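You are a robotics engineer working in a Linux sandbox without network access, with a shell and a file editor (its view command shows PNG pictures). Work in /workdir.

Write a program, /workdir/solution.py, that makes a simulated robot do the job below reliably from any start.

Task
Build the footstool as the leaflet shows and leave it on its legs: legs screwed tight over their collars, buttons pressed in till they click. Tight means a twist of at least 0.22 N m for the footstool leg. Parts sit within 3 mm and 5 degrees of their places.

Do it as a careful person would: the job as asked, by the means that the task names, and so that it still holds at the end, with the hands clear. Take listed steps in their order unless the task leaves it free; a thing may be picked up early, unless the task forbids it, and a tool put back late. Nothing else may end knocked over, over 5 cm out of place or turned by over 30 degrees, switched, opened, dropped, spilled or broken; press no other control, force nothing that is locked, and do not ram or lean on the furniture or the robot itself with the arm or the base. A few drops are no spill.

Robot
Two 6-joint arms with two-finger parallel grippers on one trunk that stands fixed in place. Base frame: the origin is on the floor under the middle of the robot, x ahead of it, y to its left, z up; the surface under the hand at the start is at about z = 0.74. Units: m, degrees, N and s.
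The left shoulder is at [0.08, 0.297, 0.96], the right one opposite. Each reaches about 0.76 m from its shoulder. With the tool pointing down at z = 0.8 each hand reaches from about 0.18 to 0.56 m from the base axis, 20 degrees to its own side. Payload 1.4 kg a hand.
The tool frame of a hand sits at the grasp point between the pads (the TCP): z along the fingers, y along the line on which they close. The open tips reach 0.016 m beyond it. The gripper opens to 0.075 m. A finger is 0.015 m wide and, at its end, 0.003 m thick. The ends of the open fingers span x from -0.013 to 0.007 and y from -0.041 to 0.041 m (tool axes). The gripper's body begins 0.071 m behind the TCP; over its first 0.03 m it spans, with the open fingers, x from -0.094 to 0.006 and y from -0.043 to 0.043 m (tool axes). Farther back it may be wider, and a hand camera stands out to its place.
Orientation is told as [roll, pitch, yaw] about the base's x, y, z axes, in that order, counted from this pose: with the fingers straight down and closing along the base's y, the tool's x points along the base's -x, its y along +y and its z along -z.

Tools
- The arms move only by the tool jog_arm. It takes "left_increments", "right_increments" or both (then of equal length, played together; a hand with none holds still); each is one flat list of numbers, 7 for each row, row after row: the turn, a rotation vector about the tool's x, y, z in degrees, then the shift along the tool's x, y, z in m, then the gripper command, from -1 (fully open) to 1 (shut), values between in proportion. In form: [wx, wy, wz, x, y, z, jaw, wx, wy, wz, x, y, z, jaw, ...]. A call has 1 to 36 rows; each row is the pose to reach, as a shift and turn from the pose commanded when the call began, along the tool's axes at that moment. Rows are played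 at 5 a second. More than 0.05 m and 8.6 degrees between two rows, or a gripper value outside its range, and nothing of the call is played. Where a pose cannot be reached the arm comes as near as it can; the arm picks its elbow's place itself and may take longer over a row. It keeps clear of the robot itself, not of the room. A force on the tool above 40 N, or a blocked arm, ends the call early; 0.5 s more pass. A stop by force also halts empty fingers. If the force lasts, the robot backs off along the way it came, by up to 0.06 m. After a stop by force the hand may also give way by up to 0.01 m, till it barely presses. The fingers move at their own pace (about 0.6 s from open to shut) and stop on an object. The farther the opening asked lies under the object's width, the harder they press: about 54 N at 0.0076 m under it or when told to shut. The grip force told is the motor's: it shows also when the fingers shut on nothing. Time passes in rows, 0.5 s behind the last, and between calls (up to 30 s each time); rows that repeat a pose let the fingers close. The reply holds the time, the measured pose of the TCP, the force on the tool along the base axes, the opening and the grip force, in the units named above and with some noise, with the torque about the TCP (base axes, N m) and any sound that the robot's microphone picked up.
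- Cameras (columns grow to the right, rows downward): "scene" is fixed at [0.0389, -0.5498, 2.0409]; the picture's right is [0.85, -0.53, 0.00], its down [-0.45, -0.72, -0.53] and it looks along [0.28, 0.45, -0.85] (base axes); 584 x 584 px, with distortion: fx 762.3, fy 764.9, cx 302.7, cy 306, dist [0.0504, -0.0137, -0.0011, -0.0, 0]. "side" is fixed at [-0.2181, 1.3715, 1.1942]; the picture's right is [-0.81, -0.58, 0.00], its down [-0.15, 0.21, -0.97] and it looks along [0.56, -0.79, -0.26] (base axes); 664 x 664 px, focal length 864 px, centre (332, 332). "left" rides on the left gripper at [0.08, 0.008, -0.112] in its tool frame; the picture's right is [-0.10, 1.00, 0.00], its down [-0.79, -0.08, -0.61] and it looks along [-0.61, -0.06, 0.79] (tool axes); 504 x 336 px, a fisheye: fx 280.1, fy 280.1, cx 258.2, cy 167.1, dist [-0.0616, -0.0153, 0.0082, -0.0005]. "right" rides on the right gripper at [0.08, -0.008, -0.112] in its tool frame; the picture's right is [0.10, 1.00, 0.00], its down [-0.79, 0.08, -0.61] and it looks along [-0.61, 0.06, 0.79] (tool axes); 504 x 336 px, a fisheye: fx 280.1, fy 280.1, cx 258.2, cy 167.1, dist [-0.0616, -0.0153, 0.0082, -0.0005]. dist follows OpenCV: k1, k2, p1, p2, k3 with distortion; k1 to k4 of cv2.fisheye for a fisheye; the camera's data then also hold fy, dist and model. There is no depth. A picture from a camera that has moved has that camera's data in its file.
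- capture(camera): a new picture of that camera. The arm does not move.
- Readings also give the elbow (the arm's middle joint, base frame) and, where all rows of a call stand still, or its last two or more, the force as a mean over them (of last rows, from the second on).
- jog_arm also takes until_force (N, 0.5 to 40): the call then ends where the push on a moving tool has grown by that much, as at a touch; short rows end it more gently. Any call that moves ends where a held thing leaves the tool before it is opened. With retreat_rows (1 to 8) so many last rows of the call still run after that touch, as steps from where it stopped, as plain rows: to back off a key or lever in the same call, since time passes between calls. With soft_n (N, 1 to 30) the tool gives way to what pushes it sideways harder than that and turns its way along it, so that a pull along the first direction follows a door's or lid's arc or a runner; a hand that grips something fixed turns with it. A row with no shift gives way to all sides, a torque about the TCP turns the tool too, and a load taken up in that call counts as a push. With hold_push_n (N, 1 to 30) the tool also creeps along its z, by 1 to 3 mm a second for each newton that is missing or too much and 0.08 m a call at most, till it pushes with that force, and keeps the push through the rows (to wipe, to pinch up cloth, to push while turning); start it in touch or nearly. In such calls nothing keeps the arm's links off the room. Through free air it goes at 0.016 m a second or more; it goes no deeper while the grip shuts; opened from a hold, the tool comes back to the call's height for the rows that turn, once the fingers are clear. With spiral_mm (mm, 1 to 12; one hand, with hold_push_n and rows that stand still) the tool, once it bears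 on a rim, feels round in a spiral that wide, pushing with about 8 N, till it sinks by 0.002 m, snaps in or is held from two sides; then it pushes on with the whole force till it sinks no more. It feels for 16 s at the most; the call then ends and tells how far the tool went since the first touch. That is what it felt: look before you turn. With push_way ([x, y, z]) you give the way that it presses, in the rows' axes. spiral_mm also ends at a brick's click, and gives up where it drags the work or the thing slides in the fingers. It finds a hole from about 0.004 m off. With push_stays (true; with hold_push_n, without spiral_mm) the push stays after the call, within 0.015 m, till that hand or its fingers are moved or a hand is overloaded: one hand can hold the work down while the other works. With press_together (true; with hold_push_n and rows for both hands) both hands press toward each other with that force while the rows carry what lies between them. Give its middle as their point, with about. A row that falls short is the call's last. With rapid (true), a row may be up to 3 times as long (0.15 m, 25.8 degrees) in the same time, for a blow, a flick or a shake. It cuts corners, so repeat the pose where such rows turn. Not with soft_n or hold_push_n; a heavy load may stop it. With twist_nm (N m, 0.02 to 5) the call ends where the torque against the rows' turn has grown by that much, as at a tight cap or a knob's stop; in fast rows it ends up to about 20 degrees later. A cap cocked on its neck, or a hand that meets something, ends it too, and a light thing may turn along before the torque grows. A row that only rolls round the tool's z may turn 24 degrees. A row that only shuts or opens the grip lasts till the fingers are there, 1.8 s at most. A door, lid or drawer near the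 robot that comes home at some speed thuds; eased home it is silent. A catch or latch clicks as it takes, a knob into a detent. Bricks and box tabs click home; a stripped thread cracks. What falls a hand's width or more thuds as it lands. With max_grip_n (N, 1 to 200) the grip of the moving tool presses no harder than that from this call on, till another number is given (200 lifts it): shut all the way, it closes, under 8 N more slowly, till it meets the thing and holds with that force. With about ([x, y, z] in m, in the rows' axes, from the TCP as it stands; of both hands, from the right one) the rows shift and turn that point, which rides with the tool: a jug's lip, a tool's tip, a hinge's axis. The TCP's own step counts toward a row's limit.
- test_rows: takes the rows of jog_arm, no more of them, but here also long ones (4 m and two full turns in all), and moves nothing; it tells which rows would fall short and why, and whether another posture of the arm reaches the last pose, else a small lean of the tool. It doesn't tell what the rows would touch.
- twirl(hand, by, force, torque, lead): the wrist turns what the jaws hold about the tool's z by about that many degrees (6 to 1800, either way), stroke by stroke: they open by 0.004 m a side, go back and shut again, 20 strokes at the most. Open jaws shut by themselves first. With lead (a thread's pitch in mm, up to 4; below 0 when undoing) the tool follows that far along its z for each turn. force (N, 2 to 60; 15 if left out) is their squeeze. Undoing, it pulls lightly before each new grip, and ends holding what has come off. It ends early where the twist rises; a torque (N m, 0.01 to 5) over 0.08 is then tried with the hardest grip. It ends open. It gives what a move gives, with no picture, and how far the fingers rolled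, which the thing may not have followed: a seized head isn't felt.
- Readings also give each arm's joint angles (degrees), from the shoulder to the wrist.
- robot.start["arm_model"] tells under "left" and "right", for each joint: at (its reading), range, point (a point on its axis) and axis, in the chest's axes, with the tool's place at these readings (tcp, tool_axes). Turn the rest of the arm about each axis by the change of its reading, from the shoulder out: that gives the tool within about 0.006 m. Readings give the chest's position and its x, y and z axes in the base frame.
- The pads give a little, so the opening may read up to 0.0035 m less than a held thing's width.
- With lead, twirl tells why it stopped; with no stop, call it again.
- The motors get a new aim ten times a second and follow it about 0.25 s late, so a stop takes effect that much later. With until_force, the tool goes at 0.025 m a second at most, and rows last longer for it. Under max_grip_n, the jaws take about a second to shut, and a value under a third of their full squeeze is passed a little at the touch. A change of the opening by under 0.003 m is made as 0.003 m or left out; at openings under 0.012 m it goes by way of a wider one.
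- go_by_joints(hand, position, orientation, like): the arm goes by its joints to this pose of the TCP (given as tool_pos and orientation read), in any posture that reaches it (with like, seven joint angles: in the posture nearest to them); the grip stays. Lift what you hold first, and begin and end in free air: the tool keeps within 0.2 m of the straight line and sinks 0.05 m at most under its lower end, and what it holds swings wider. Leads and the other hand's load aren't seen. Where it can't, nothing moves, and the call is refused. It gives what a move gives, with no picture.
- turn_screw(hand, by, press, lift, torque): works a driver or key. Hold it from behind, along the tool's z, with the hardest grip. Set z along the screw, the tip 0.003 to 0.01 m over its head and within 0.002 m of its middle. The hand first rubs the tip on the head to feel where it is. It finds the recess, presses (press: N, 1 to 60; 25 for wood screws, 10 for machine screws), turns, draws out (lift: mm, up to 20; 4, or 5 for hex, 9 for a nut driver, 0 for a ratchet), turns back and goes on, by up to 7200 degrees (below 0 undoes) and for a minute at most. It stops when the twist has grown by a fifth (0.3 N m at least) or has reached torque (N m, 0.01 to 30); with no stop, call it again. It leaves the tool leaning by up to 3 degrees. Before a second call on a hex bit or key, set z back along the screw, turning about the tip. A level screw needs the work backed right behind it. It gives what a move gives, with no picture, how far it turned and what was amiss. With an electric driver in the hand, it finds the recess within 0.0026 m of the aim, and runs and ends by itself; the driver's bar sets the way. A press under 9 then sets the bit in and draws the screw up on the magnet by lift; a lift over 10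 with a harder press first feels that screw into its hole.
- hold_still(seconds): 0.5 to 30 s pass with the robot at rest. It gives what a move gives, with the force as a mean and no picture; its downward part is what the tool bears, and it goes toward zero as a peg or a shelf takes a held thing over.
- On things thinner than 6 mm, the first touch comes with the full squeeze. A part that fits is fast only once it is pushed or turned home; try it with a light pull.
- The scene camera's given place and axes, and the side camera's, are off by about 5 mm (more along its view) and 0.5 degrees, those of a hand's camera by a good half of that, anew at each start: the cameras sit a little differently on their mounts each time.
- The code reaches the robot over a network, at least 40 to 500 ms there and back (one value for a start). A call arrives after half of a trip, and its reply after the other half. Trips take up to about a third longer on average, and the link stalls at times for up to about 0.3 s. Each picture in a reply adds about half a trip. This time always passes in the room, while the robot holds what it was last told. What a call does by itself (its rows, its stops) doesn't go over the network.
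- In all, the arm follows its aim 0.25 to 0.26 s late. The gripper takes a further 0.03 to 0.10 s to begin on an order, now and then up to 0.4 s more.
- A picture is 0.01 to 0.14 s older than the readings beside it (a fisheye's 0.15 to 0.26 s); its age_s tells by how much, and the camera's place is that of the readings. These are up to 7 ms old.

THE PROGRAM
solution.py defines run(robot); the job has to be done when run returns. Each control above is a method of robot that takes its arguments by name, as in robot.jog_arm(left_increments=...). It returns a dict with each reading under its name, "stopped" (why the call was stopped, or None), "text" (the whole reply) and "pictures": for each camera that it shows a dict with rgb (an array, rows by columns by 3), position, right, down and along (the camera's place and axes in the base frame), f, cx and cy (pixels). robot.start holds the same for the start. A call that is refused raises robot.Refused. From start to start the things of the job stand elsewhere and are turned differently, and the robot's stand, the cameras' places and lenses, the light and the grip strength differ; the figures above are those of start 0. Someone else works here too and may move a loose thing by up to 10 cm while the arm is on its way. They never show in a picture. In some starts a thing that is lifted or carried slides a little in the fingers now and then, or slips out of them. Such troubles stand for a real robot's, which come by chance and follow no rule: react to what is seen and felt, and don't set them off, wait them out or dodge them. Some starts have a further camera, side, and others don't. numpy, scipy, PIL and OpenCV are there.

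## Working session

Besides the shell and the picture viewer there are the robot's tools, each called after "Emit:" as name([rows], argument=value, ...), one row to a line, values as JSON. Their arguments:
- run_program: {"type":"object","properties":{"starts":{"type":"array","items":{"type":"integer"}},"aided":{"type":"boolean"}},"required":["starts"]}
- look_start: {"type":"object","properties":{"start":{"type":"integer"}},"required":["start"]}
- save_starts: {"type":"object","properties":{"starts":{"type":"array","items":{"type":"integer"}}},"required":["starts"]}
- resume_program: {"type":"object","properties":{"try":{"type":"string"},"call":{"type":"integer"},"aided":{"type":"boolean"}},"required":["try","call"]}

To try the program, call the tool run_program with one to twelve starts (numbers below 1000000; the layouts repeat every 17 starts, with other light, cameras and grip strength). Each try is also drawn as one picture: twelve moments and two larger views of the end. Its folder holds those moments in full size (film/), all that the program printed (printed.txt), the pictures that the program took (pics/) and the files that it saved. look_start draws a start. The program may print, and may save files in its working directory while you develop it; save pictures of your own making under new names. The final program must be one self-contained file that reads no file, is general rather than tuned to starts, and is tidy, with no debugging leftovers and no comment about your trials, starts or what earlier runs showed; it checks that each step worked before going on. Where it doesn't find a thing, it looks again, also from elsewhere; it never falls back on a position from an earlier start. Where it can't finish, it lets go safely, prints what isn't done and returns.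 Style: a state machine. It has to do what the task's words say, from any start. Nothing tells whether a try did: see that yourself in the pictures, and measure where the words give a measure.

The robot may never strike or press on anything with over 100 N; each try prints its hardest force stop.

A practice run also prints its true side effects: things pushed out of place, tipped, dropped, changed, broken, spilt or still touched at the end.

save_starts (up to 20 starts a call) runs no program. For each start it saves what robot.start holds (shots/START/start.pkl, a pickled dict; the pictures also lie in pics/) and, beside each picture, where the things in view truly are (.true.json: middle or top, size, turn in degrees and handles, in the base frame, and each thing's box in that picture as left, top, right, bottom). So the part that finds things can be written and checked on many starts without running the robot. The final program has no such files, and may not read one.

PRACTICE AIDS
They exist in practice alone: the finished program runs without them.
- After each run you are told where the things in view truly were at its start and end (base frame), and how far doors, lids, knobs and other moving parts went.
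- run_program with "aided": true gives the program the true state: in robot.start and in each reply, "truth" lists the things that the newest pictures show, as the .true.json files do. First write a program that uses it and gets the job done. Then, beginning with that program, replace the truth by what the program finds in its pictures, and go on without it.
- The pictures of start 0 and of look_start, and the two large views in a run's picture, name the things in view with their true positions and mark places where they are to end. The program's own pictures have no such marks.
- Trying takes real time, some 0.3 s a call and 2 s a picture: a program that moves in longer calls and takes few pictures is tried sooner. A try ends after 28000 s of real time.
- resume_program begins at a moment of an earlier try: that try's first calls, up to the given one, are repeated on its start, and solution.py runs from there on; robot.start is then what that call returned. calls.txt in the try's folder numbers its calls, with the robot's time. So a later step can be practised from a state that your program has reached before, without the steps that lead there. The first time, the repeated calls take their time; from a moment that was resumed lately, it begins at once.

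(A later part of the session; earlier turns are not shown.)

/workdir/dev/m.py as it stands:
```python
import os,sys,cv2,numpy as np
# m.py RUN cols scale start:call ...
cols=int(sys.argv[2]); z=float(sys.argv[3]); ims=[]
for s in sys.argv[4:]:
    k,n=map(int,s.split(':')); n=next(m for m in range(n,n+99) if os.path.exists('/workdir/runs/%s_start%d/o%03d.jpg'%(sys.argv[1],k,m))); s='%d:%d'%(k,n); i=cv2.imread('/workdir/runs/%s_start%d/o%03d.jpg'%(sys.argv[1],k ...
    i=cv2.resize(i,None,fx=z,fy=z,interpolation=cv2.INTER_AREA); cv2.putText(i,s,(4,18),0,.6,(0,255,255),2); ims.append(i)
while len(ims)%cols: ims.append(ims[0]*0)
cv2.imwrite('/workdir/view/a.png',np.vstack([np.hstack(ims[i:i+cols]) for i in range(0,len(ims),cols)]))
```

Emit:
run_program(starts=[86,87,90,91,92,93,94,95,96,97,98,99])

```text
start 86: the program ran to its end; ended at 2433 s after 1538 calls; force stops 0; side effects: none; picture: runs/040_start86/film.png
truly, at the start (base frame, m): footstool frame middle [0.472, 0.217, 0.762], turned 81.0 degrees; leg collar middle [0.449, -0.173, 0.744], turned -176.0 degrees; leg collar middle [0.473, -0.036, 0.744], turned 10.0 degrees; leg collar middle [0.506, -0.313, 0.744], turned 70.0 degrees; leg collar middle [0.226, -0.024, 0.744], turned 70.0 degrees; footstool slat middle [0.248, 0.305, 0.746], turned 159.0 degrees; footstool slat middle [0.255, 0.122, 0.746], turned 4.0 degrees; footstool pad middle [0.41, 0.593, 0.767], turned -93.0 degrees; footstool leg middle [0.501, -0.241, 0.805], turned -52.0 degrees; footstool leg middle [0.553, 0.024, 0.805], turned -103.0 degrees; footstool leg middle [0.552, -0.123, 0.805], turned 89.0 degrees; footstool leg middle [0.628, -0.189, 0.805], turned 89.0 degrees; footstool button middle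 [0.316, 0.107, 0.751], turned 38.0 degrees; footstool button middle [0.311, -0.299, 0.751], turned -86.0 degrees; footstool button middle [0.685, -0.197, 0.751], turned 143.0 degrees; footstool button middle [0.573, -0.037, 0.751], turned 45.0 degrees
truly, at the end (base frame, m): footstool frame middle [0.468, 0.193, 0.88], turned -169.0 degrees; leg collar middle [0.569, 0.292, 0.874], turned 83.0 degrees; leg collar middle [0.598, 0.139, 0.874], turned -104.0 degrees; leg collar middle [0.337, 0.246, 0.874], turned 92.0 degrees; leg collar middle [0.366, 0.095, 0.874], turned 121.0 degrees; footstool slat middle [0.517, 0.202, 0.897], turned 11.0 degrees; footstool slat middle [0.419, 0.183, 0.897], turned 11.0 degrees; footstool pad middle [0.468, 0.193, 0.919], turned -169.0 degrees; footstool leg middle [0.569, 0.292, 0.805], turned -90.0 degrees; footstool leg middle [0.598, 0.139, 0.805], turned 34.0 degrees; footstool leg middle [0.367, 0.094, 0.805], turned 161.0 degrees; footstool leg middle [0.337, 0.247, 0.805], turned 79.0 degrees; footstool button middle [0.366, 0.215, 0.947], turned -154.0 degrees; footstool button middle [0.429, 0.227, 0.947], turned 116.0 degrees; footstool button middle [0.492, 0.239, 0.947], turned -169.0 degrees; footstool button middle [0.57, 0.172, 0.947], turned 58.0 degrees
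ended ('buttons', 1537, 2429.6) t 2433.4 real 4243 cpu 142

start 87: the program ran to its end; ended at 2509 s after 1443 calls; force stops 0; side effects: none; picture: runs/040_start87/film.png
truly, at the start (base frame, m): footstool frame middle [0.502, 0.331, 0.762], turned -88.0 degrees; leg collar middle [0.562, 0.114, 0.744], turned 60.0 degrees; leg collar middle [0.634, -0.107, 0.744], turned -139.0 degrees; leg collar middle [0.548, 0.01, 0.744], turned -95.0 degrees; leg collar middle [0.478, -0.202, 0.744], turned -83.0 degrees; footstool slat middle [0.358, 0.414, 0.746], turned 0.0 degrees; footstool slat middle [0.347, 0.225, 0.746], turned -1.0 degrees; footstool pad middle [0.457, 0.718, 0.767], turned 108.0 degrees; footstool leg middle [0.321, 0.005, 0.805], turned 125.0 degrees; footstool leg middle [0.674, 0.388, 0.805], turned 1.0 degrees; footstool leg middle [0.677, 0.078, 0.805], turned 12.0 degrees; footstool leg middle [0.514, -0.121, 0.805], turned 96.0 degrees; footstool button middle [0.434, 0.141, 0.751], turned 24.0 degrees; footstool button middle [0.543, -0.19, 0.751], turned -179.0 degrees; footstool button middle [0.488, -0.191, 0.759], turned -101.0 degrees; footstool button middle [0.491, 0.021, 0.751], turned -43.0 degrees
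truly, at the end (base frame, m): footstool frame middle [0.514, 0.354, 0.88], turned -150.0 degrees; leg collar middle [0.576, 0.482, 0.874], turned 30.0 degrees; leg collar middle [0.655, 0.346, 0.874], turned -177.0 degrees; leg collar middle [0.372, 0.362, 0.874], turned -160.0 degrees; leg collar middle [0.451, 0.227, 0.874], turned 144.0 degrees; footstool slat middle [0.471, 0.329, 0.897], turned -150.0 degrees; footstool slat middle [0.557, 0.379, 0.897], turned 31.0 degrees; footstool pad middle [0.514, 0.355, 0.919], turned 30.0 degrees; footstool leg middle [0.655, 0.346, 0.805], turned -71.0 degrees; footstool leg middle [0.576, 0.481, 0.805], turned 130.0 degrees; footstool leg middle [0.372, 0.362, 0.805], turned 120.0 degrees; footstool leg middle [0.451, 0.227, 0.805], turned -9.0 degrees; footstool button middle [0.411, 0.341, 0.947], turned -62.0 degrees; footstool button middle [0.466, 0.373, 0.947], turned -166.0 degrees; footstool button middle [0.451, 0.272, 0.947], turned 125.0 degrees; footstool button middle [0.617, 0.369, 0.947], turned -16.0 degrees
ended ('buttons', 1442, 2505.1) t 2508.7 real 4171 cpu 100

start 90: the program ran to its end; ended at 2546 s after 1276 calls; force stops 0; side effects: none; picture: runs/040_start90/film.png
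truly, at the start (base frame, m): footstool frame middle [0.448, 0.149, 0.762], turned 17.0 degrees; leg collar middle [0.432, -0.216, 0.744], turned 172.0 degrees; leg collar middle [0.486, -0.05, 0.744], turned 3.0 degrees; leg collar middle [0.51, -0.236, 0.744], turned 65.0 degrees; leg collar middle [0.552, -0.324, 0.744], turned 3.0 degrees; footstool slat middle [0.244, 0.198, 0.746], turned 0.0 degrees; footstool slat middle [0.233, 0.002, 0.746], turned -4.0 degrees; footstool pad middle [0.356, 0.473, 0.767], turned -1.0 degrees; footstool leg middle [0.343, -0.044, 0.805], turned -177.0 degrees; footstool leg middle [0.681, -0.193, 0.805], turned -139.0 degrees; footstool leg middle [0.509, -0.423, 0.805], turned 29.0 degrees; footstool leg middle [0.34, -0.364, 0.805], turned 129.0 degrees; footstool button middle [0.479, -0.16, 0.751], turned 30.0 degrees; footstool button middle [0.438, -0.419, 0.751], turned 76.0 degrees; footstool button middle [0.395, -0.023, 0.751], turned -94.0 degrees; footstool button middle [0.594, -0.031, 0.751], turned -148.0 degrees
truly, at the end (base frame, m): footstool frame middle [0.473, 0.122, 0.88], turned -175.0 degrees; leg collar middle [0.348, 0.189, 0.874], turned -76.0 degrees; leg collar middle [0.363, 0.034, 0.874], turned -176.0 degrees; leg collar middle [0.598, 0.056, 0.874], turned 105.0 degrees; leg collar middle [0.583, 0.211, 0.874], turned 137.0 degrees; footstool slat middle [0.423, 0.118, 0.897], turned 5.0 degrees; footstool slat middle [0.522, 0.127, 0.897], turned -175.0 degrees; footstool pad middle [0.473, 0.122, 0.919], turned 5.0 degrees; footstool leg middle [0.598, 0.056, 0.805], turned 90.0 degrees; footstool leg middle [0.363, 0.034, 0.805], turned -99.0 degrees; footstool leg middle [0.348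, 0.189, 0.805], turned 127.0 degrees; footstool leg middle [0.583, 0.211, 0.805], turned 54.0 degrees; footstool button middle [0.564, 0.171, 0.947], turned 64.0 degrees; footstool button middle [0.438, -0.419, 0.751], turned 76.0 degrees; footstool button middle [0.508, 0.085, 0.947], turned 37.0 degrees; footstool button middle [0.638, -0.309, 0.748], turned 96.0 degrees
ended ('buttons', 1276, 2545.9) t 2545.9 real 4703 cpu 130

start 91: the program ran to its end; ended at 1223 s after 684 calls; force stops 0; side effects: stool leg on the floor; picture: runs/040_start91/film.png
truly, at the start (base frame, m): footstool frame middle [0.432, 0.046, 0.762], turned -92.0 degrees; leg collar middle [0.598, -0.004, 0.744], turned 67.0 degrees; leg collar middle [0.376, -0.163, 0.744], turned -115.0 degrees; leg collar middle [0.225, -0.23, 0.744], turned 43.0 degrees; leg collar middle [0.56, -0.502, 0.744], turned -92.0 degrees; footstool slat middle [0.235, 0.105, 0.746], turned -22.0 degrees; footstool slat middle [0.288, -0.076, 0.746], turned -2.0 degrees; footstool pad middle [0.387, 0.375, 0.767], turned -79.0 degrees; footstool leg middle [0.502, -0.189, 0.805], turned 4.0 degrees; footstool leg middle [0.385, -0.501, 0.805], turned 150.0 degrees; footstool leg middle [0.604, -0.18, 0.805], turned -3.0 degrees; footstool leg middle [0.229, -0.404, 0.805], turned 1.0 degrees; footstool button middle [0.573, -0.302, 0.751], turned 66.0 degrees; footstool button middle [0.532, -0.379, 0.751], turned 138.0 degrees; footstool button middle [0.643, -0.268, 0.751], turned 73.0 degrees; footstool button middle [0.437, -0.238, 0.751], turned 159.0 degrees
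truly, at the end (base frame, m): footstool frame middle [0.369, 0.02, 0.762], turned -120.0 degrees; leg collar middle [0.376, -0.122, 0.769], turned 36.0 degrees; leg collar middle [0.495, 0.083, 0.769], turned -100.0 degrees; leg collar middle [0.243, -0.042, 0.769], turned 150.0 degrees; leg collar middle [0.36, 0.161, 0.769], turned -47.0 degrees; footstool slat middle [0.388, 0.354, 0.801], turned -79.0 degrees; footstool slat middle [0.375, 0.433, 0.801], turned 100.0 degrees; footstool pad middle [0.386, 0.375, 0.767], turned -80.0 degrees; footstool leg middle [0.496, 0.083, 0.838], turned 20.0 degrees; footstool leg middle [0.385, -0.501, 0.805], turned 150.0 degrees; footstool leg middle [0.377, -0.121, 0.838], turned 5.0 degrees; footstool leg middle [0.048, 0.381, 0.016], turned 17.0 degrees; footstool button middle [0.573, -0.302, 0.751], turned 66.0 degrees; footstool button middle [0.532, -0.379, 0.751], turned 138.0 degrees; footstool button middle [0.643, -0.268, 0.751], turned 73.0 degrees; footstool button middle [0.437, -0.238, 0.751], turned 159.0 degrees
ended ('legs', 668, 1195.0) t 1223.2 real 2057 cpu 54

start 92: the program ran to its end; ended at 2583 s after 1553 calls; force stops 0; side effects: none; picture: runs/040_start92/film.png
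truly, at the start (base frame, m): footstool frame middle [0.465, 0.224, 0.762], turned -96.0 degrees; leg collar middle [0.512, 0.014, 0.744], turned -113.0 degrees; leg collar middle [0.703, -0.186, 0.744], turned 172.0 degrees; leg collar middle [0.499, -0.113, 0.744], turned -120.0 degrees; leg collar middle [0.491, -0.193, 0.744], turned -85.0 degrees; footstool slat middle [0.3, 0.32, 0.746], turned 0.0 degrees; footstool slat middle [0.305, 0.097, 0.746], turned 5.0 degrees; footstool pad middle [0.446, 0.599, 0.767], turned -112.0 degrees; footstool leg middle [0.602, -0.103, 0.805], turned 123.0 degrees; footstool leg middle [0.503, -0.297, 0.805], turned -44.0 degrees; footstool leg middle [0.642, -0.281, 0.805], turned 173.0 degrees; footstool leg middle [0.551, -0.233, 0.805], turned -98.0 degrees; footstool button middle [0.493, -0.109, 0.759], turned -87.0 degrees; footstool button middle [0.24, 0.227, 0.751], turned -20.0 degrees; footstool button middle [0.591, -0.014, 0.751], turned 20.0 degrees; footstool button middle [0.255, -0.122, 0.751], turned 1.0 degrees
truly, at the end (base frame, m): footstool frame middle [0.466, 0.217, 0.88], turned 20.0 degrees; leg collar middle [0.605, 0.185, 0.874], turned 28.0 degrees; leg collar middle [0.328, 0.249, 0.874], turned -46.0 degrees; leg collar middle [0.383, 0.104, 0.874], turned -10.0 degrees; leg collar middle [0.55, 0.332, 0.874], turned -44.0 degrees; footstool slat middle [0.419, 0.199, 0.897], turned -159.0 degrees; footstool slat middle [0.513, 0.234, 0.897], turned 20.0 degrees; footstool pad middle [0.466, 0.218, 0.919], turned -160.0 degrees; footstool leg middle [0.604, 0.185, 0.805], turned 134.0 degrees; footstool leg middle [0.55, 0.331, 0.805], turned -74.0 degrees; footstool leg middle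 [0.329, 0.249, 0.805], turned 49.0 degrees; footstool leg middle [0.383, 0.103, 0.805], turned -77.0 degrees; footstool button middle [0.39, 0.147, 0.947], turned -40.0 degrees; footstool button middle [0.362, 0.222, 0.947], turned -155.0 degrees; footstool button middle [0.57, 0.213, 0.947], turned 39.0 degrees; footstool button middle [0.482, 0.266, 0.947], turned 67.0 degrees
ended ('buttons', 1551, 2575.0) t 2582.8 real 4594 cpu 189

start 93: the program ran to its end; ended at 2428 s after 1440 calls; force stops 0; side effects: none; picture: runs/040_start93/film.png
truly, at the start (base frame, m): footstool frame middle [0.515, 0.12, 0.762], turned -90.0 degrees; leg collar middle [0.547, -0.163, 0.744], turned -137.0 degrees; leg collar middle [0.515, -0.332, 0.744], turned 77.0 degrees; leg collar middle [0.35, -0.375, 0.744], turned -30.0 degrees; leg collar middle [0.699, -0.186, 0.744], turned 162.0 degrees; footstool slat middle [0.353, 0.243, 0.746], turned -9.0 degrees; footstool slat middle [0.354, 0.021, 0.746], turned 14.0 degrees; footstool pad middle [0.51, 0.451, 0.767], turned 0.0 degrees; footstool leg middle [0.619, -0.16, 0.805], turned -56.0 degrees; footstool leg middle [0.693, 0.033, 0.805], turned -140.0 degrees; footstool leg middle [0.596, -0.341, 0.805], turned 172.0 degrees; footstool leg middle [0.505, -0.433, 0.805], turned -158.0 degrees; footstool button middle [0.44, -0.341, 0.751], turned 122.0 degrees; footstool button middle [0.329, -0.215, 0.751], turned 149.0 degrees; footstool button middle [0.521, -0.272, 0.751], turned -174.0 degrees; footstool button middle [0.518, -0.067, 0.751], turned 136.0 degrees
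truly, at the end (base frame, m): footstool frame middle [0.452, 0.078, 0.88], turned -63.0 degrees; leg collar middle [0.437, -0.062, 0.874], turned -31.0 degrees; leg collar middle [0.33, 0.148, 0.874], turned 41.0 degrees; leg collar middle [0.576, 0.009, 0.874], turned 144.0 degrees; leg collar middle [0.468, 0.219, 0.874], turned -34.0 degrees; footstool slat middle [0.43, 0.123, 0.897], turned 117.0 degrees; footstool slat middle [0.475, 0.034, 0.897], turned 117.0 degrees; footstool pad middle [0.452, 0.078, 0.919], turned -63.0 degrees; footstool leg middle [0.468, 0.219, 0.805], turned -174.0 degrees; footstool leg middle [0.436, -0.062, 0.805], turned 15.0 degrees; footstool leg middle [0.329, 0.148, 0.805], turned -58.0 degrees; footstool leg middle [0.575, 0.008, 0.805], turned -61.0 degrees; footstool button middle [0.44, -0.341, 0.751], turned 122.0 degrees; footstool button middle [0.329, -0.215, 0.751], turned 149.0 degrees; footstool button middle [0.521, -0.272, 0.751], turned -174.0 degrees; footstool button middle [0.41, -0.429, 0.748], turned 11.0 degrees
ended ('pad', 1440, 2428.4) t 2428.4 real 4617 cpu 147

start 94: the program ran to its end; ended at 2651 s after 1468 calls; force stops 0; side effects: stool button is still touched; picture: runs/040_start94/film.png
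truly, at the start (base frame, m): footstool frame middle [0.404, 0.226, 0.762], turned -92.0 degrees; leg collar middle [0.566, 0.255, 0.744], turned 13.0 degrees; leg collar middle [0.657, -0.154, 0.744], turned -11.0 degrees; leg collar middle [0.519, -0.105, 0.744], turned -168.0 degrees; leg collar middle [0.481, -0.271, 0.744], turned -164.0 degrees; footstool slat middle [0.256, 0.32, 0.746], turned 1.0 degrees; footstool slat middle [0.259, 0.105, 0.746], turned 0.0 degrees; footstool pad middle [0.432, 0.587, 0.767], turned 29.0 degrees; footstool leg middle [0.571, 0.041, 0.805], turned 135.0 degrees; footstool leg middle [0.36, -0.307, 0.805], turned 72.0 degrees; footstool leg middle [0.409, -0.005, 0.805], turned -177.0 degrees; footstool leg middle [0.467, -0.176, 0.805], turned -9.0 degrees; footstool button middle [0.538, -0.018, 0.751], turned -105.0 degrees; footstool button middle [0.592, -0.16, 0.751], turned 142.0 degrees; footstool button middle [0.295, -0.267, 0.751], turned -93.0 degrees; footstool button middle [0.405, 0.048, 0.751], turned 78.0 degrees
truly, at the end (base frame, m): footstool frame middle [0.442, 0.209, 0.88], turned -45.0 degrees; leg collar middle [0.469, 0.071, 0.874], turned -134.0 degrees; leg collar middle [0.413, 0.348, 0.874], turned 131.0 degrees; leg collar middle [0.304, 0.239, 0.874], turned -12.0 degrees; leg collar middle [0.581, 0.181, 0.874], turned -32.0 degrees; footstool slat middle [0.477, 0.174, 0.897], turned 135.0 degrees; footstool slat middle [0.406, 0.245, 0.897], turned 135.0 degrees; footstool pad middle [0.442, 0.209, 0.919], turned -45.0 degrees; footstool leg middle [0.303, 0.238, 0.805], turned 77.0 degrees; footstool leg middle [0.414, 0.348, 0.805], turned 135.0 degrees; footstool leg middle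 [0.469, 0.07, 0.805], turned 40.0 degrees; footstool leg middle [0.58, 0.18, 0.805], turned -162.0 degrees; footstool button middle [0.537, 0.169, 0.947], turned -120.0 degrees; footstool button middle [0.492, 0.214, 0.947], turned 119.0 degrees; footstool button middle [0.345, 0.248, 0.971], turned -31.0 degrees; footstool button middle [0.447, 0.26, 0.947], turned -1.0 degrees
ended ('buttons', 1468, 2651.2) t 2651.2 real 4738 cpu 140

start 95: the program ran to its end; ended at 2029 s after 804 calls; force stops 0; side effects: none; picture: runs/040_start95/film.png
truly, at the start (base frame, m): footstool frame middle [0.519, 0.21, 0.762], turned 173.0 degrees; leg collar middle [0.392, -0.006, 0.744], turned -70.0 degrees; leg collar middle [0.638, -0.008, 0.744], turned 26.0 degrees; leg collar middle [0.443, -0.323, 0.744], turned 48.0 degrees; leg collar middle [0.276, -0.216, 0.744], turned -178.0 degrees; footstool slat middle [0.293, 0.247, 0.746], turned 2.0 degrees; footstool slat middle [0.284, 0.062, 0.746], turned 170.0 degrees; footstool pad middle [0.5, 0.548, 0.767], turned -5.0 degrees; footstool leg middle [0.524, -0.193, 0.805], turned 97.0 degrees; footstool leg middle [0.673, -0.082, 0.805], turned 98.0 degrees; footstool leg middle [0.711, -0.229, 0.805], turned 79.0 degrees; footstool leg middle [0.734, -0.162, 0.805], turned 26.0 degrees; footstool button middle [0.506, -0.072, 0.751], turned 178.0 degrees; footstool button middle [0.429, -0.091, 0.748], turned -78.0 degrees; footstool button middle [0.266, -0.115, 0.751], turned -53.0 degrees; footstool button middle [0.326, -0.326, 0.751], turned -120.0 degrees
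truly, at the end (base frame, m): footstool frame middle [0.367, 0.155, 0.762], turned -129.0 degrees; leg collar middle [0.381, 0.296, 0.769], turned 27.0 degrees; leg collar middle [0.502, 0.197, 0.769], turned 92.0 degrees; leg collar middle [0.233, 0.112, 0.769], turned -143.0 degrees; leg collar middle [0.353, 0.013, 0.769], turned -79.0 degrees; footstool slat middle [0.56, 0.62, 0.801], turned 84.0 degrees; footstool slat middle [0.403, 0.561, 0.801], turned -6.0 degrees; footstool pad middle [0.5, 0.55, 0.767], turned -6.0 degrees; footstool leg middle [0.354, 0.014, 0.843], turned 47.0 degrees; footstool leg middle [0.502, 0.197, 0.838], turned 165.0 degrees; footstool leg middle [0.42, 0.119, 0.781], turned 158.0 degrees; footstool leg middle [0.734, -0.162, 0.805], turned 26.0 degrees; footstool button middle [0.506, -0.072, 0.751], turned 178.0 degrees; footstool button middle [0.429, -0.091, 0.748], turned -78.0 degrees; footstool button middle [0.266, -0.115, 0.751], turned -53.0 degrees; footstool button middle [0.326, -0.326, 0.751], turned -120.0 degrees
ended ('legs', 776, 1911.8) t 2028.5 real 3511 cpu 501

start 96: the program ran to its end; ended at 2820 s after 1382 calls; force stops 0; side effects: none; picture: runs/040_start96/film.png
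truly, at the start (base frame, m): footstool frame middle [0.351, 0.227, 0.762], turned -96.0 degrees; leg collar middle [0.534, 0.045, 0.744], turned -102.0 degrees; leg collar middle [0.257, -0.27, 0.744], turned 179.0 degrees; leg collar middle [0.434, -0.122, 0.744], turned -115.0 degrees; leg collar middle [0.355, -0.273, 0.744], turned 24.0 degrees; footstool slat middle [0.177, 0.32, 0.746], turned 3.0 degrees; footstool slat middle [0.183, 0.094, 0.746], turned 6.0 degrees; footstool pad middle [0.325, 0.6, 0.767], turned 69.0 degrees; footstool leg middle [0.435, -0.002, 0.805], turned -115.0 degrees; footstool leg middle [0.606, 0.018, 0.805], turned 89.0 degrees; footstool leg middle [0.56, -0.085, 0.805], turned 47.0 degrees; footstool leg middle [0.507, -0.178, 0.805], turned -111.0 degrees; footstool button middle [0.361, -0.163, 0.751], turned 69.0 degrees; footstool button middle [0.445, -0.121, 0.759], turned 138.0 degrees; footstool button middle [0.172, -0.143, 0.751], turned 5.0 degrees; footstool button middle [0.175, -0.071, 0.751], turned 122.0 degrees
truly, at the end (base frame, m): footstool frame middle [0.445, 0.119, 0.88], turned -177.0 degrees; leg collar middle [0.322, 0.189, 0.874], turned -161.0 degrees; leg collar middle [0.558, 0.204, 0.874], turned 149.0 degrees; footstool slat middle [0.494, 0.122, 0.897], turned -177.0 degrees; footstool pad middle [0.445, 0.12, 0.919], turned 3.0 degrees; footstool leg middle [0.322, 0.19, 0.805], turned -169.0 degrees; footstool leg middle [0.558, 0.204, 0.805], turned -46.0 degrees; footstool leg middle [0.332, 0.034, 0.805], turned 11.0 degrees; footstool leg middle [0.567, 0.048, 0.805], turned 140.0 degrees; footstool button middle [0.539, 0.165, 0.947], turned 117.0 degrees; footstool button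 middle [0.415, 0.078, 0.947], turned -176.0 degrees; footstool button middle [0.165, -0.14, 0.748], turned 30.0 degrees; footstool button middle [0.352, 0.074, 0.947], turned -159.0 degrees; footstool button middle [0.411, 0.158, 0.947], turned -50.0 degrees; footstool button middle [0.475, 0.161, 0.947], turned 156.0 degrees; footstool button middle [0.543, 0.085, 0.947], turned -23.0 degrees
ended ('buttons', 1369, 2799.5) t 2819.8 real 4441 cpu 127

start 97: the program ran to its end; ended at 2782 s after 1303 calls; force stops 0; side effects: none; picture: runs/040_start97/film.png
truly, at the start (base frame, m): footstool frame middle [0.498, 0.231, 0.762], turned -179.0 degrees; leg collar middle [0.506, 0.018, 0.744], turned -94.0 degrees; leg collar middle [0.604, -0.076, 0.744], turned -101.0 degrees; leg collar middle [0.51, -0.239, 0.744], turned 66.0 degrees; leg collar middle [0.267, -0.074, 0.744], turned 45.0 degrees; footstool slat middle [0.318, 0.265, 0.746], turned 1.0 degrees; footstool slat middle [0.373, 0.048, 0.746], turned 82.0 degrees; footstool pad middle [0.469, 0.541, 0.767], turned 36.0 degrees; footstool leg middle [0.568, 0.016, 0.805], turned -15.0 degrees; footstool leg middle [0.495, -0.381, 0.805], turned 67.0 degrees; footstool leg middle [0.52, -0.098, 0.805], turned -22.0 degrees; footstool leg middle [0.264, -0.183, 0.805], turned -78.0 degrees; footstool button middle [0.746, -0.194, 0.751], turned -4.0 degrees; footstool button middle [0.728, -0.029, 0.751], turned -31.0 degrees; footstool button middle [0.508, 0.02, 0.751], turned -56.0 degrees; footstool button middle [0.473, -0.16, 0.751], turned 137.0 degrees
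truly, at the end (base frame, m): footstool frame middle [0.515, 0.241, 0.88], turned -161.0 degrees; leg collar middle [0.429, 0.129, 0.874], turned 63.0 degrees; leg collar middle [0.6, 0.354, 0.874], turned 23.0 degrees; leg collar middle [0.377, 0.276, 0.874], turned -62.0 degrees; leg collar middle [0.652, 0.205, 0.874], turned -128.0 degrees; footstool slat middle [0.467, 0.225, 0.897], turned 19.0 degrees; footstool slat middle [0.562, 0.258, 0.897], turned 19.0 degrees; footstool pad middle [0.515, 0.242, 0.919], turned 19.0 degrees; footstool leg middle [0.652, 0.206, 0.805], turned -61.0 degrees; footstool leg middle [0.378, 0.276, 0.805], turned 85.0 degrees; footstool leg middle [0.429, 0.129, 0.805], turned -98.0 degrees; footstool leg middle [0.601, 0.354, 0.805], turned 2.0 degrees; footstool button middle [0.558, 0.214, 0.948], turned -26.0 degrees; footstool button middle [0.728, -0.029, 0.751], turned -31.0 degrees; footstool button middle [0.42, -0.324, 0.748], turned -177.0 degrees; footstool button middle [0.592, 0.311, 0.947], turned -170.0 degrees
ended ('buttons', 1303, 2782.0) t 2782.0 real 4777 cpu 149

start 98: the program ran to its end; ended at 2248 s after 1362 calls; force stops 0; side effects: none; picture: runs/040_start98/film.png
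truly, at the start (base frame, m): footstool frame middle [0.392, 0.124, 0.762], turned -172.0 degrees; leg collar middle [0.561, -0.112, 0.744], turned -125.0 degrees; leg collar middle [0.445, -0.133, 0.744], turned 86.0 degrees; leg collar middle [0.443, -0.377, 0.744], turned -114.0 degrees; leg collar middle [0.43, -0.287, 0.744], turned 134.0 degrees; footstool slat middle [0.2, 0.263, 0.746], turned 0.0 degrees; footstool slat middle [0.18, -0.002, 0.746], turned 5.0 degrees; footstool pad middle [0.393, 0.492, 0.767], turned -79.0 degrees; footstool leg middle [0.439, -0.061, 0.805], turned -133.0 degrees; footstool leg middle [0.539, -0.044, 0.805], turned -85.0 degrees; footstool leg middle [0.485, -0.197, 0.805], turned -50.0 degrees; footstool leg middle [0.252, -0.382, 0.805], turned -57.0 degrees; footstool button middle [0.366, -0.24, 0.751], turned 74.0 degrees; footstool button middle [0.359, -0.052, 0.751], turned -127.0 degrees; footstool button middle [0.363, -0.155, 0.751], turned -53.0 degrees; footstool button middle [0.182, -0.126, 0.751], turned -39.0 degrees
truly, at the end (base frame, m): footstool frame middle [0.472, 0.101, 0.88], turned -176.0 degrees; leg collar middle [0.585, 0.187, 0.874], turned 130.0 degrees; leg collar middle [0.595, 0.031, 0.874], turned -97.0 degrees; leg collar middle [0.36, 0.016, 0.874], turned 29.0 degrees; leg collar middle [0.35, 0.172, 0.874], turned 124.0 degrees; footstool slat middle [0.423, 0.097, 0.897], turned -176.0 degrees; footstool slat middle [0.522, 0.105, 0.897], turned -176.0 degrees; footstool pad middle [0.473, 0.101, 0.919], turned -176.0 degrees; footstool leg middle [0.349, 0.171, 0.805], turned -170.0 degrees; footstool leg middle [0.585, 0.187, 0.805], turned 144.0 degrees; footstool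 leg middle [0.596, 0.032, 0.805], turned 78.0 degrees; footstool leg middle [0.36, 0.015, 0.805], turned 101.0 degrees; footstool button middle [0.507, 0.064, 0.947], turned 108.0 degrees; footstool button middle [0.38, 0.055, 0.947], turned -52.0 degrees; footstool button middle [0.571, 0.068, 0.947], turned -19.0 degrees; footstool button middle [0.374, 0.135, 0.947], turned 34.0 degrees
ended ('buttons', 1361, 2243.6) t 2247.8 real 3902 cpu 131

start 99: the program ran to its end; ended at 2699 s after 1565 calls; force stops 0; side effects: none; picture: runs/040_start99/film.png
truly, at the start (base frame, m): footstool frame middle [0.537, 0.109, 0.762], turned -102.0 degrees; leg collar middle [0.262, 0.096, 0.744], turned -103.0 degrees; leg collar middle [0.306, -0.353, 0.744], turned 0.0 degrees; leg collar middle [0.641, -0.429, 0.744], turned -149.0 degrees; leg collar middle [0.268, -0.218, 0.744], turned -140.0 degrees; footstool slat middle [0.349, 0.16, 0.746], turned 172.0 degrees; footstool slat middle [0.264, -0.083, 0.746], turned -4.0 degrees; footstool pad middle [0.598, 0.501, 0.767], turned -2.0 degrees; footstool leg middle [0.603, -0.126, 0.805], turned -136.0 degrees; footstool leg middle [0.598, -0.295, 0.805], turned -105.0 degrees; footstool leg middle [0.539, -0.156, 0.805], turned 91.0 degrees; footstool leg middle [0.76, -0.32, 0.805], turned -50.0 degrees; footstool button middle [0.48, -0.135, 0.751], turned 140.0 degrees; footstool button middle [0.337, 0.023, 0.751], turned -162.0 degrees; footstool button middle [0.467, -0.416, 0.751], turned -15.0 degrees; footstool button middle [0.379, -0.053, 0.751], turned 10.0 degrees
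truly, at the end (base frame, m): footstool frame middle [0.518, 0.137, 0.88], turned -82.0 degrees; leg collar middle [0.458, 0.01, 0.874], turned -22.0 degrees; leg collar middle [0.612, 0.032, 0.874], turned -142.0 degrees; leg collar middle [0.579, 0.265, 0.874], turned -127.0 degrees; leg collar middle [0.424, 0.243, 0.874], turned -106.0 degrees; footstool slat middle [0.525, 0.088, 0.897], turned -82.0 degrees; footstool slat middle [0.511, 0.187, 0.897], turned 98.0 degrees; footstool pad middle [0.518, 0.138, 0.919], turned -82.0 degrees; footstool leg middle [0.425, 0.243, 0.805], turned -144.0 degrees; footstool leg middle [0.612, 0.031, 0.805], turned -128.0 degrees; footstool leg middle [0.457, 0.01, 0.805], turned 62.0 degrees; footstool leg middle [0.579, 0.265, 0.805], turned 83.0 degrees; footstool button middle [0.571, 0.048, 0.947], turned 164.0 degrees; footstool button middle [0.553, 0.175, 0.947], turned 128.0 degrees; footstool button middle [0.474, 0.164, 0.947], turned 1.0 degrees; footstool button middle [0.483, 0.1, 0.947], turned 161.0 degrees
ended ('buttons', 1565, 2699.2) t 2699.2 real 4619 cpu 153
```

```bash
cd /workdir/dev; for k in 86 87 90 91 92 93 94 95 96 97 98 99; do f=../runs/040_start$k/log.txt; echo "--- $k: $(tail -1 $f | cut -c1-60) [clicks $(grep -c 'HEARD.*\(snap\|click\)' $f)]"; grep -E "^(survey|clear_bench|collars|draw_near|legs|turn_over|slats|pad|buttons|recover):" $f | sed 's/ at \[[^]]*\]//; s/stopped in row [0-9]* (\(left\|right\) hand): //; s/; the commanded.*//' | cut -c1-70 | uniq -c | awk '{$1=($1>1?$1"x":""); printf "%s;",$0}'; echo; done
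```

```text
--- 86: The footstool is built. [clicks 8]
 buttons: the fingers missed the button; buttons: the button did not stay where it was put; buttons: as it sits in the hand, the button cannot be brought to [0.34;2x recover: as it sits in the hand, the button cannot be brought to [0.33;
--- 87: The footstool is built. [clicks 8]
 legs: the fingers missed the leg;
--- 90: === buttons call 1276 t 2546 cpu 130 [clicks 3]

--- 91: Not done: screwing the legs on, standing the stool up, layin [clicks 0]
 clear_bench: the button is not where it should be;9x legs: the fingers missed the leg;
--- 92: The footstool is built. [clicks 8]
 legs: the fingers missed the leg; turn_over: the left arm was stopped: the held thing left the tool; buttons: as it sits in the hand, the button cannot be brought to [0.45; buttons: the fingers missed the button; buttons: the button is not where it should be;
--- 93: === pad call 1440 t 2428 cpu 147 [clicks 0]
 legs: the leg or its place is not seen as expected; legs: the fingers missed the leg; legs: the leg has slid far in the fingers; pad: the dowels of the pad do not go in;2x recover: as it sits in the hand, the pad cannot be brought to [0.52 0.;
--- 94: === buttons call 1468 t 2651 cpu 140 [clicks 7]
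 legs: the leg or its place is not seen as expected; legs: the fingers missed the leg; pad: the left arm was stopped: the held thing left the tool; pad: the left arm was stopped: out of reach; buttons: the button does not go in;
--- 95: Not done: screwing the legs on, standing the stool up, layin [clicks 0]
 clear_bench: the button is not where it should be;3x legs: the fingers missed the leg; legs: the leg is not seen on its bolt; legs: the leg is not where it should be; legs: the leg did not stay where it was put; legs: the fingers missed the leg; legs: the leg did not stay where it was put; legs: the leg is not where it should be;
--- 96: Not done: pressing the buttons in [clicks 7]
 buttons: the right arm was stopped: out of reach; buttons: the left arm was stopped: out of reach;8x buttons: the right arm was stopped: out of reach;
--- 97: === buttons call 1303 t 2782 cpu 149 [clicks 2]
3x collars: the fingers missed the collar; buttons: the left arm was stopped: the held thing left the tool;
--- 98: The footstool is built. [clicks 8]

--- 99: === buttons call 1565 t 2699 cpu 153 [clicks 8]
 clear_bench: the fingers missed the button;
```

```bash
cd /workdir/dev; for k in 87 92 93 94; do echo "--- $k"; grep -B7 "^legs: the fingers missed" ../runs/040_start$k/log.txt | grep -v nudge | cut -c1-140; done; echo ---- 91;  awk '/^=== legs/{p=1} p' ../runs/040_start91/log.txt | grep -v "nudge\|^stroke\|feel" | tail -n +28 | head -70 | cut -c1-150
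```

```text
--- 87
  feel [-1.87 -3.08 -2.08] [-0.4  0.   3.6] 
lowered [-0.87 -1.77  4.2  -0.9   1.04  0.19] [-0.7 -1.6  0.5] 
 see 738 r [ 0.1  -0.42 -0.09] 
released [ 0.18 -0.07  0.21 -0.5   0.23  0.05] 
=== legs call 739 t 1293 cpu 35
screw left -18.0 80.0 -119.99999999999999
 see 743 l [ 0.09  0.31 -0.16] !col:0.55/-1
legs: the fingers missed the leg at [0.332, 0.196, 0.842]
--- 92
  feel [-0.88 -1.16 -0.54] [ 0.2 -0.3  3.4] 
lowered [-1.   -1.18  5.19 -0.12  0.02  0.  ] [-0.7  0.3  6.4] 
 see 668 r [ 1.07 -0.54  0.21] 
released [-0.04 -0.91  0.11 -0.44  0.22  0.2 ] 
=== legs call 669 t 1053 cpu 35
screw left -18.0 70.0 -130.0
 see 674 l [ 0.2   0.44 -0.02] !col:0.25/-1 !col:0.50/-1
legs: the fingers missed the leg at [0.324, 0.125, 0.842]
--- 93
  feel [-1.15 -0.71 -1.01] [ 0.8 -0.2  3.8] 
lowered [-0.91 -0.59  4.92 -0.08  0.21 -0.17] [ 0.6 -1.6  4.1] 
 see 722 r [ 0.49 -0.5  -0.22] 
released [-0.82 -0.04 -0.06 -0.21  0.32 -0.09] 
=== legs call 723 t 1148 cpu 40
screw left -18.0 55.0 -145.0
 see 727 l [ 0.32  1.37 -0.5 ] !col:0.25/-1
legs: the fingers missed the leg at [0.317, 0.058, 0.842]
--- 94
  feel [ 0.1  -0.88 -0.85] [0.2 0.6 1.7] 
lowered [-0.24 -0.61  5.17 -0.15 -0.33  0.24] [-0.6  0.2  4.3] 
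 see 527 r [ 0.03  0.16 -0.18] !col:0.53/-1
released [-0.11  0.12  0.26 -0.17  0.11 -0.05] 
=== legs call 528 t 920 cpu 28
screw left -18.0 70.0 -135.0
 see 532 l [-0.14  2.03  0.56] !col:0.19/-1
legs: the fingers missed the leg at [0.316, 0.117, 0.842]
---- 91
frame moved [-0.6   1.18 -0.04  0.03 -0.04  0.49]
=== legs call 476 t 848 cpu 47
fetch leg at [0.604, -0.18, 0.805] right cost 0.8 pitch 28 False
 see 480 r [ 0.15 -0.25 -1.33] but:0.97/38
grasp miss [-0.06  0.01  1.37]
grip 0.0312 26.8
grip 0.0308 55.3
lifted [ 0.8  -0.03 28.27 -0.08  0.46 -0.06] [-0.4  0.  -3.2] 0.0308 0.0308
 see 488 r [ 0.14 -0.1   0.61] leg:1.00/1
seen [ 0.67 -0.17 28.79 -0.77  2.04 -0.1 ]
 see 491 r [-0.46 -0.13 -0.18] leg:1.00/2
 see 495 r [-0.27  0.3  -0.17] leg:0.84/1
in hand [ -0.84  -0.12 -10.19] lean 0.6 [-0.67  1.29 17.59] 
lowered [ 0.63 -0.13  4.7  -1.61  2.12  0.08] [-0.3  1.7  6.7] 
 see 507 r [-0.07  0.19 -0.03] 
released [ 0.33 -0.06 -0.   -0.09  0.18  0.02] 
=== legs call 508 t 898 cpu 48
screw right -18.0 130.0 -70.0
 see 511 r [ 0.06 -0.15  0.07] !sla:0.83/87 !col:0.53/-1
STOP ['time: 986.9', "right joints allow a turn about the tool's z of: [190.0, -50.0]", 'stopped in row 12 (right hand): the torque grew by the amount
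 see 549 r [0.03 0.02 0.06] 
 see 558 r [-0.15  0.13  0.  ] !sla:0.66/96
tighten 0.02 [0.24 0.37 0.4 ] leg height 0.3
frame moved [-1.08  0.44 -0.   -0.01  0.07 -0.35]
=== legs call 560 t 1006 cpu 49
fetch leg at [0.229, -0.406, 0.805] right cost 2.2 pitch 30 False
 see 563 r [-0.22 -0.91  0.95] rac:0.65/28 leg:1.00/28
grasp miss [-1.63  0.09  0.53]
grip 0.0321 28.2
grip 0.0319 55.1
lifted [ 4.61 -0.4  34.82  0.01 -0.59 -0.07] [ 0.2  0.  -2.2] 0.0319 0.0319
 see 570 r [ 0.1  -0.25  0.42] rac:0.82/37
seen [ 4.73 -0.68 35.48 -0.1  -0.58 -0.  ]
  found again pad at [0.387, 0.37, 0.771]
 see 574 r [ 1.92 -0.54 -1.37] sla:0.74/57
 see 577 r [ 0.28 -0.19 -0.06] sla:0.70/28
in hand [  0.92   0.03 -11.07] lean 0.8 [ 1.19 -0.84 14.27] 
lowered [-0.94  0.04  6.94 -0.02  0.3   0.03] [ 0.7 -0.4  3.1] 
HEARD thud, thud
 see 589 r [-0.3  -0.1  -0.11] 
released [ 0.38 -1.3   0.06  1.16  0.41 -0.09] 
=== legs call 590 t 1050 cpu 51
screw left -18.0 70.0 -130.0
 see 594 l [ 0.55 -0.81 -0.27] pad:1.00/27 !leg:0.38/-1 !but:0.44/-1 !col:0.50/-1
legs: the fingers missed the leg at [0.361, 0.159, 0.842]
=== legs call 598 t 1070 cpu 51
screw left -18.0 70.0 -130.0
 see 604 l [-0.34 -0.04 -0.02] !leg:0.49/-1 !but:0.39/-1 !col:0.55/-1
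legs: the fingers missed the leg at [0.361, 0.159, 0.842]
=== legs call 608 t 1088 cpu 51
screw left -18.0 70.0 -130.0
 see 614 l [-0.04  0.01  0.1 ] !leg:0.43/-1 !but:0.44/-1
legs: the fingers missed the leg at [0.361, 0.159, 0.842]
=== legs call 618 t 1106 cpu 52
screw left -18.0 70.0 -130.0
 see 624 l [ 0.03 -0.09  0.13] !leg:0.49/-1 !col:0.55/-1
legs: the fingers missed the leg at [0.36, 0.16, 0.842]
=== legs call 628 t 1124 cpu 52
screw left -18.0 70.0 -130.0
 see 634 l [-0.05  0.05 -0.02] !leg:0.45/-1 !but:0.50/-1 !col:0.50/-1
legs: the fingers missed the leg at [0.36, 0.159, 0.842]
=== legs call 638 t 1142 cpu 52
screw left -18.0 70.0 -130.0
 see 644 l [ 0.05 -0.06  0.1 ] !leg:0.46/-1 !col:0.55/-1
legs: the fingers missed the leg at [0.361, 0.16, 0.842]
=== legs call 648 t 1159 cpu 53
screw left -18.0 70.0 -130.0
 see 654 l [-0.01 -0.06  0.05] !leg:0.39/-1 !but:0.44/-1 !col:0.55/-1
legs: the fingers missed the leg at [0.36, 0.16, 0.842]
=== legs call 658 t 1177 cpu 53
```

```bash
cd /workdir/dev; cat src/65_screw.py
```

```text
# ---------------------------------------------------------------- screwing a leg on

class Screwing:
    """Turns a leg down its bolt in strokes, slowly and by feel near the thread's end, then tightens it."""

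    OPENING, GRIP, FREE_TURN, TIGHT = 0.044, 30, 1330 * DEG, 0.34

    def __init__(self, handler, leg):
        self.handler, self.world, self.leg = handler, handler.world, leg
        options = []
        yaws = np.arange(-180, 181, 5) * DEG
        for self.arm in handler.arms:
            space = Space(self.world, self.arm, [leg], alone=True)
            for self.pitch in np.array([10, 0, -10, -18, -26, -34, -42, -50, -58]) * DEG:
                postures = self.arm.reach(self.hand(yaws))
                free = (space.room(postures, self.OPENING) > 0.012) & (self.arm.room(postures) > 7 * DEG) & (postures[:, 2] > -40 * DEG)
                for run in np.split(np.arange(len(yaws)), np.flatnonzero(~free)):
                    run = yaws[run[free[run]]]
                    if len(run) > 5:
                        merit = min(run[-1] - run[0], 200 * DEG) - 15 * self.swing()
                        options.append((merit, self.arm, self.pitch, run[-1], run[0]))
        if not options:
            raise Trouble(f"no hand can turn the {leg}")
        _, self.arm, self.pitch, self.first, self.last = max(options, key=lambda option: option[0])

    def hand(self, yaw):
        R = rz(yaw) @ ry(self.pitch)
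        return pose(carry(self.leg.pose, 0.038 * Z) - R @ NIP, R)

    def swing(self):
        """The radius of the circle on which the wrist goes round the leg; a wide one drags the frame."""
        return abs((ry(self.pitch) @ (LINKS[5] + NIP))[0])

    def yaw(self):
        middle = (self.first + self.last) / 2
        return middle + heading(rz(-middle) @ self.arm.pose[:3, :3] @ ry(-self.pitch))

    def sweep(self, end, step=15 * DEG, **options):
        start = self.yaw()
        count = int(abs(end - start) / step) + 2
        steps = np.minimum(1, np.minimum(np.arange(count) + 1, np.arange(count)[::-1] + 0.7) / 2)
        postures = self.arm.reach(self.hand(start + (end - start) * np.cumsum(steps) / steps.sum()))
        if self.arm.room(postures).min() < 0:
            raise Trouble(f"the {self.leg} has moved out of reach")
        self.arm.follow(postures, rapid=step > 7 * DEG, rest=1, **options)

    def shut(self, squeeze):
        self.arm.grip(0, max_grip_n=squeeze)
        if not 0.022 < self.arm.opening < 0.034:
            raise Trouble(f"the fingers missed the {self.leg}")

    def twist(self):
        arm = self.arm
        return (arm.torque + cross(arm.pose[:3, 3] - self.leg.place, arm.force))[2]

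    def watch(self):
        self.world.doubt(self.leg.bearer, 2 * NUDGED)
        self.world.doubt(self.leg, np.eye(6)[2] * MM)
        if not (self.handler.look(self.arm, self.leg.bearer) and self.leg.misses < 2 or self.handler.look(self.arm, self.leg)):
            if self.leg.misses > 1:
                self.handler.lose(self.leg)
            raise Trouble(f"the {self.leg} is not seen on its bolt")

    def run(self):
        arm, leg, middle = self.arm, self.leg, (self.first + self.last) / 2
        print("screw", arm.side, self.pitch / DEG, self.first / DEG, self.last / DEG)  # DEV
        before = leg.bearer.pose  # DEV
        self.handler.travel(arm, Space(self.world, arm).way_off(self.hand(middle), 0.045, self.OPENING), self.OPENING)
        self.watch()
        arm.glide(self.hand(middle))
        start = leg.place
        while not leg.fast and norm(leg.place - start) < 0.012:
            if leg.turned > 2.2 * self.FREE_TURN:
                raise Trouble(f"the {leg} turns without getting tight")
            if self.stroke():
                self.tighten(middle + 10 * DEG)
        print("frame moved", gap(before, leg.bearer.pose) / U6)  # DEV
        self.handler.rise(arm, 0.045)

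    def stroke(self):
        """Go back, grip, turn and let go. Tells whether the turn met resistance."""
        arm, leg = self.arm, self.leg
        self.sweep(self.first)
        arm.settle(self.hand(self.first), 4 * MM)
        m1 = arm.miss(self.hand(self.first)) / MM  # DEV
        self.shut(self.GRIP)
        free_end = max(self.last, self.first - self.FREE_TURN + leg.turned)
        if free_end < self.first - 30 * DEG:
            self.sweep(free_end, np.interp(self.swing(), [0.04, 0.1], [15, 7]) * DEG, free=False)
        if free_end > self.last + 15 * DEG:
            self.sweep(self.last, 5 * DEG, free=False, twist_nm=0.15)
        leg.turned += self.first - self.yaw()
        resisted, astray = arm.reply["stopped"] or self.twist() > 0.25, arm.miss(self.hand(self.yaw()))
        print("stroke %.0f twist %.2f" % (leg.turned / DEG, self.twist()), m1, astray / MM, arm.force, arm.opening)  # DEV
        arm.grip(self.OPENING)
        if norm(astray) > 6 * MM:
            self.watch()
        return resisted

    def tighten(self, yaw):
        """Turn on in small steps with the hardest grip, bearing down so that the frame stays."""
        arm = self.arm
        self.sweep(yaw + 4 * DEG)
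        self.watch()
        arm.glide(self.hand(yaw))
        unloaded, twists = self.twist(), []
        self.shut(200)
        arm.burden_at = NIP
        while len(twists) < 8 and not self.leg.fast:
            yaw -= 3 * DEG
            arm.glide(self.hand(yaw), 0.004, burden=6 * Z, free=False)
            twists.append(self.twist() - unloaded)
            self.leg.fast = len(twists) > 2 and min(twists[-2:]) > self.TIGHT
        arm.follow([arm.posture], burden=np.zeros(3), free=False, rest=0)
        arm.grip(self.OPENING)
        self.watch()
        print("tighten", round(unloaded, 2), np.array(twists), "leg height %.1f" % (self.leg.local[2, 3] / MM + 85.5))  # DEV
```

```bash
cd /workdir/dev; for k in 87 92 93 94; do echo "--- $k"; grep -A5 "^legs: the fingers missed" ../runs/040_start$k/log.txt | grep -v nudge | cut -c1-120; done; python m.py 040 3 0.4 91:563 91:570 91:574 91:577 91:589 91:594; sed -n 572,590p ../runs/040_start91/calls.txt | cut -c1-110; sed -n 741,748p ../runs/040_start87/calls.txt | cut -c1-150
```

```text
--- 87
legs: the fingers missed the leg at [0.332, 0.196, 0.842]
=== legs call 750 t 1318 cpu 36
screw left -18.0 80.0 -119.99999999999999
 see 756 l [-0.06  0.3   0.1 ] !leg:0.11/-1 leg:0.85/30 !col:0.37/-1 !col:0.55/-1 !col:0.26/-1
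stroke 200 twist 0.04 [ 0.82 -0.94 -0.29] [0.12 0.47 0.45] [-3.1  0.3 -0.3] 0.0273
stroke 400 twist 0.05 [ 0.4  -0.89 -0.18] [0.04 0.37 0.66] [-3.4 -0.2  0.6] 0.0267
--- 92
legs: the fingers missed the leg at [0.324, 0.125, 0.842]
=== legs call 680 t 1075 cpu 36
screw left -18.0 70.0 -135.0
 see 686 l [-0.26  0.19  0.12] fra:0.95/37 !leg:0.17/-1 !leg:0.52/-1 !col:0.00/-1
stroke 204 twist 0.04 [-1.69  0.68 -0.84] [ 0.49 -0.17  0.14] [-2.6  1.1  0.8] 0.0276
stroke 408 twist 0.05 [ 0.15 -1.99 -0.27] [1.47 1.28 0.62] [-3.3  1.9  0.2] 0.0276
--- 93
legs: the fingers missed the leg at [0.317, 0.058, 0.842]
=== legs call 734 t 1171 cpu 40
screw left -18.0 55.0 -145.0
 see 741 l [-0.2  -0.26  0.19] fra:0.99/29 !leg:0.54/-1 !col:0.19/-1 !col:0.21/-1
stroke 199 twist 0.09 [ 1.98  1.18 -0.51] [-0.96 -0.97  1.43] [-2.   1.6  0.1] 0.0267
stroke 398 twist 0.05 [-0.32 -0.97  0.08] [1.86 0.63 0.69] [-2.7  2.2 -0.1] 0.0273
--- 94
legs: the fingers missed the leg at [0.316, 0.117, 0.842]
=== legs call 539 t 945 cpu 29
screw left -18.0 70.0 -135.0
 see 545 l [-0.69 -0.03  0.02] fra:0.94/36 leg:0.96/36 !leg:0.15/-1 !leg:0.87/61 !col:0.55/-1 !col:0.47/-1 !col:0.19/-1
stroke 204 twist 0.07 [-0.93  1.88  0.59] [ 0.47 -1.56  1.21] [-3.5  1.3 -0.1] 0.0276
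stroke 408 twist 0.10 [-0.34 -0.32 -1.83] [ 1.42  0.16 -1.51] [-2.5  0.7  0.6] 0.0268
572 1029.1 s jog_arm
573 1030.3 s hold_still
574 1030.4 s capture
575 1032.5 s jog_arm
576 1033.6 s hold_still
577 1033.8 s capture
578 1035.2 s jog_arm
579 1036.5 s jog_arm
580 1037.7 s jog_arm
581 1038.9 s jog_arm
582 1040.2 s jog_arm
583 1041.8 s jog_arm
584 1043.3 s jog_arm
585 1044.1 s jog_arm
586 1045.2 s jog_arm
587 1047.2 s jog_arm
588 1048.4 s hold_still
589 1048.5 s capture
590 1049.8 s hold_still
741 1303.5 s jog_arm
742 1304.7 s hold_still
743 1305.0 s capture
744 1307.2 s jog_arm
745 1309.7 s jog_arm
746 1311.5 s jog_arm
747 1313.2 s jog_arm
748 1314.5 s jog_arm
```

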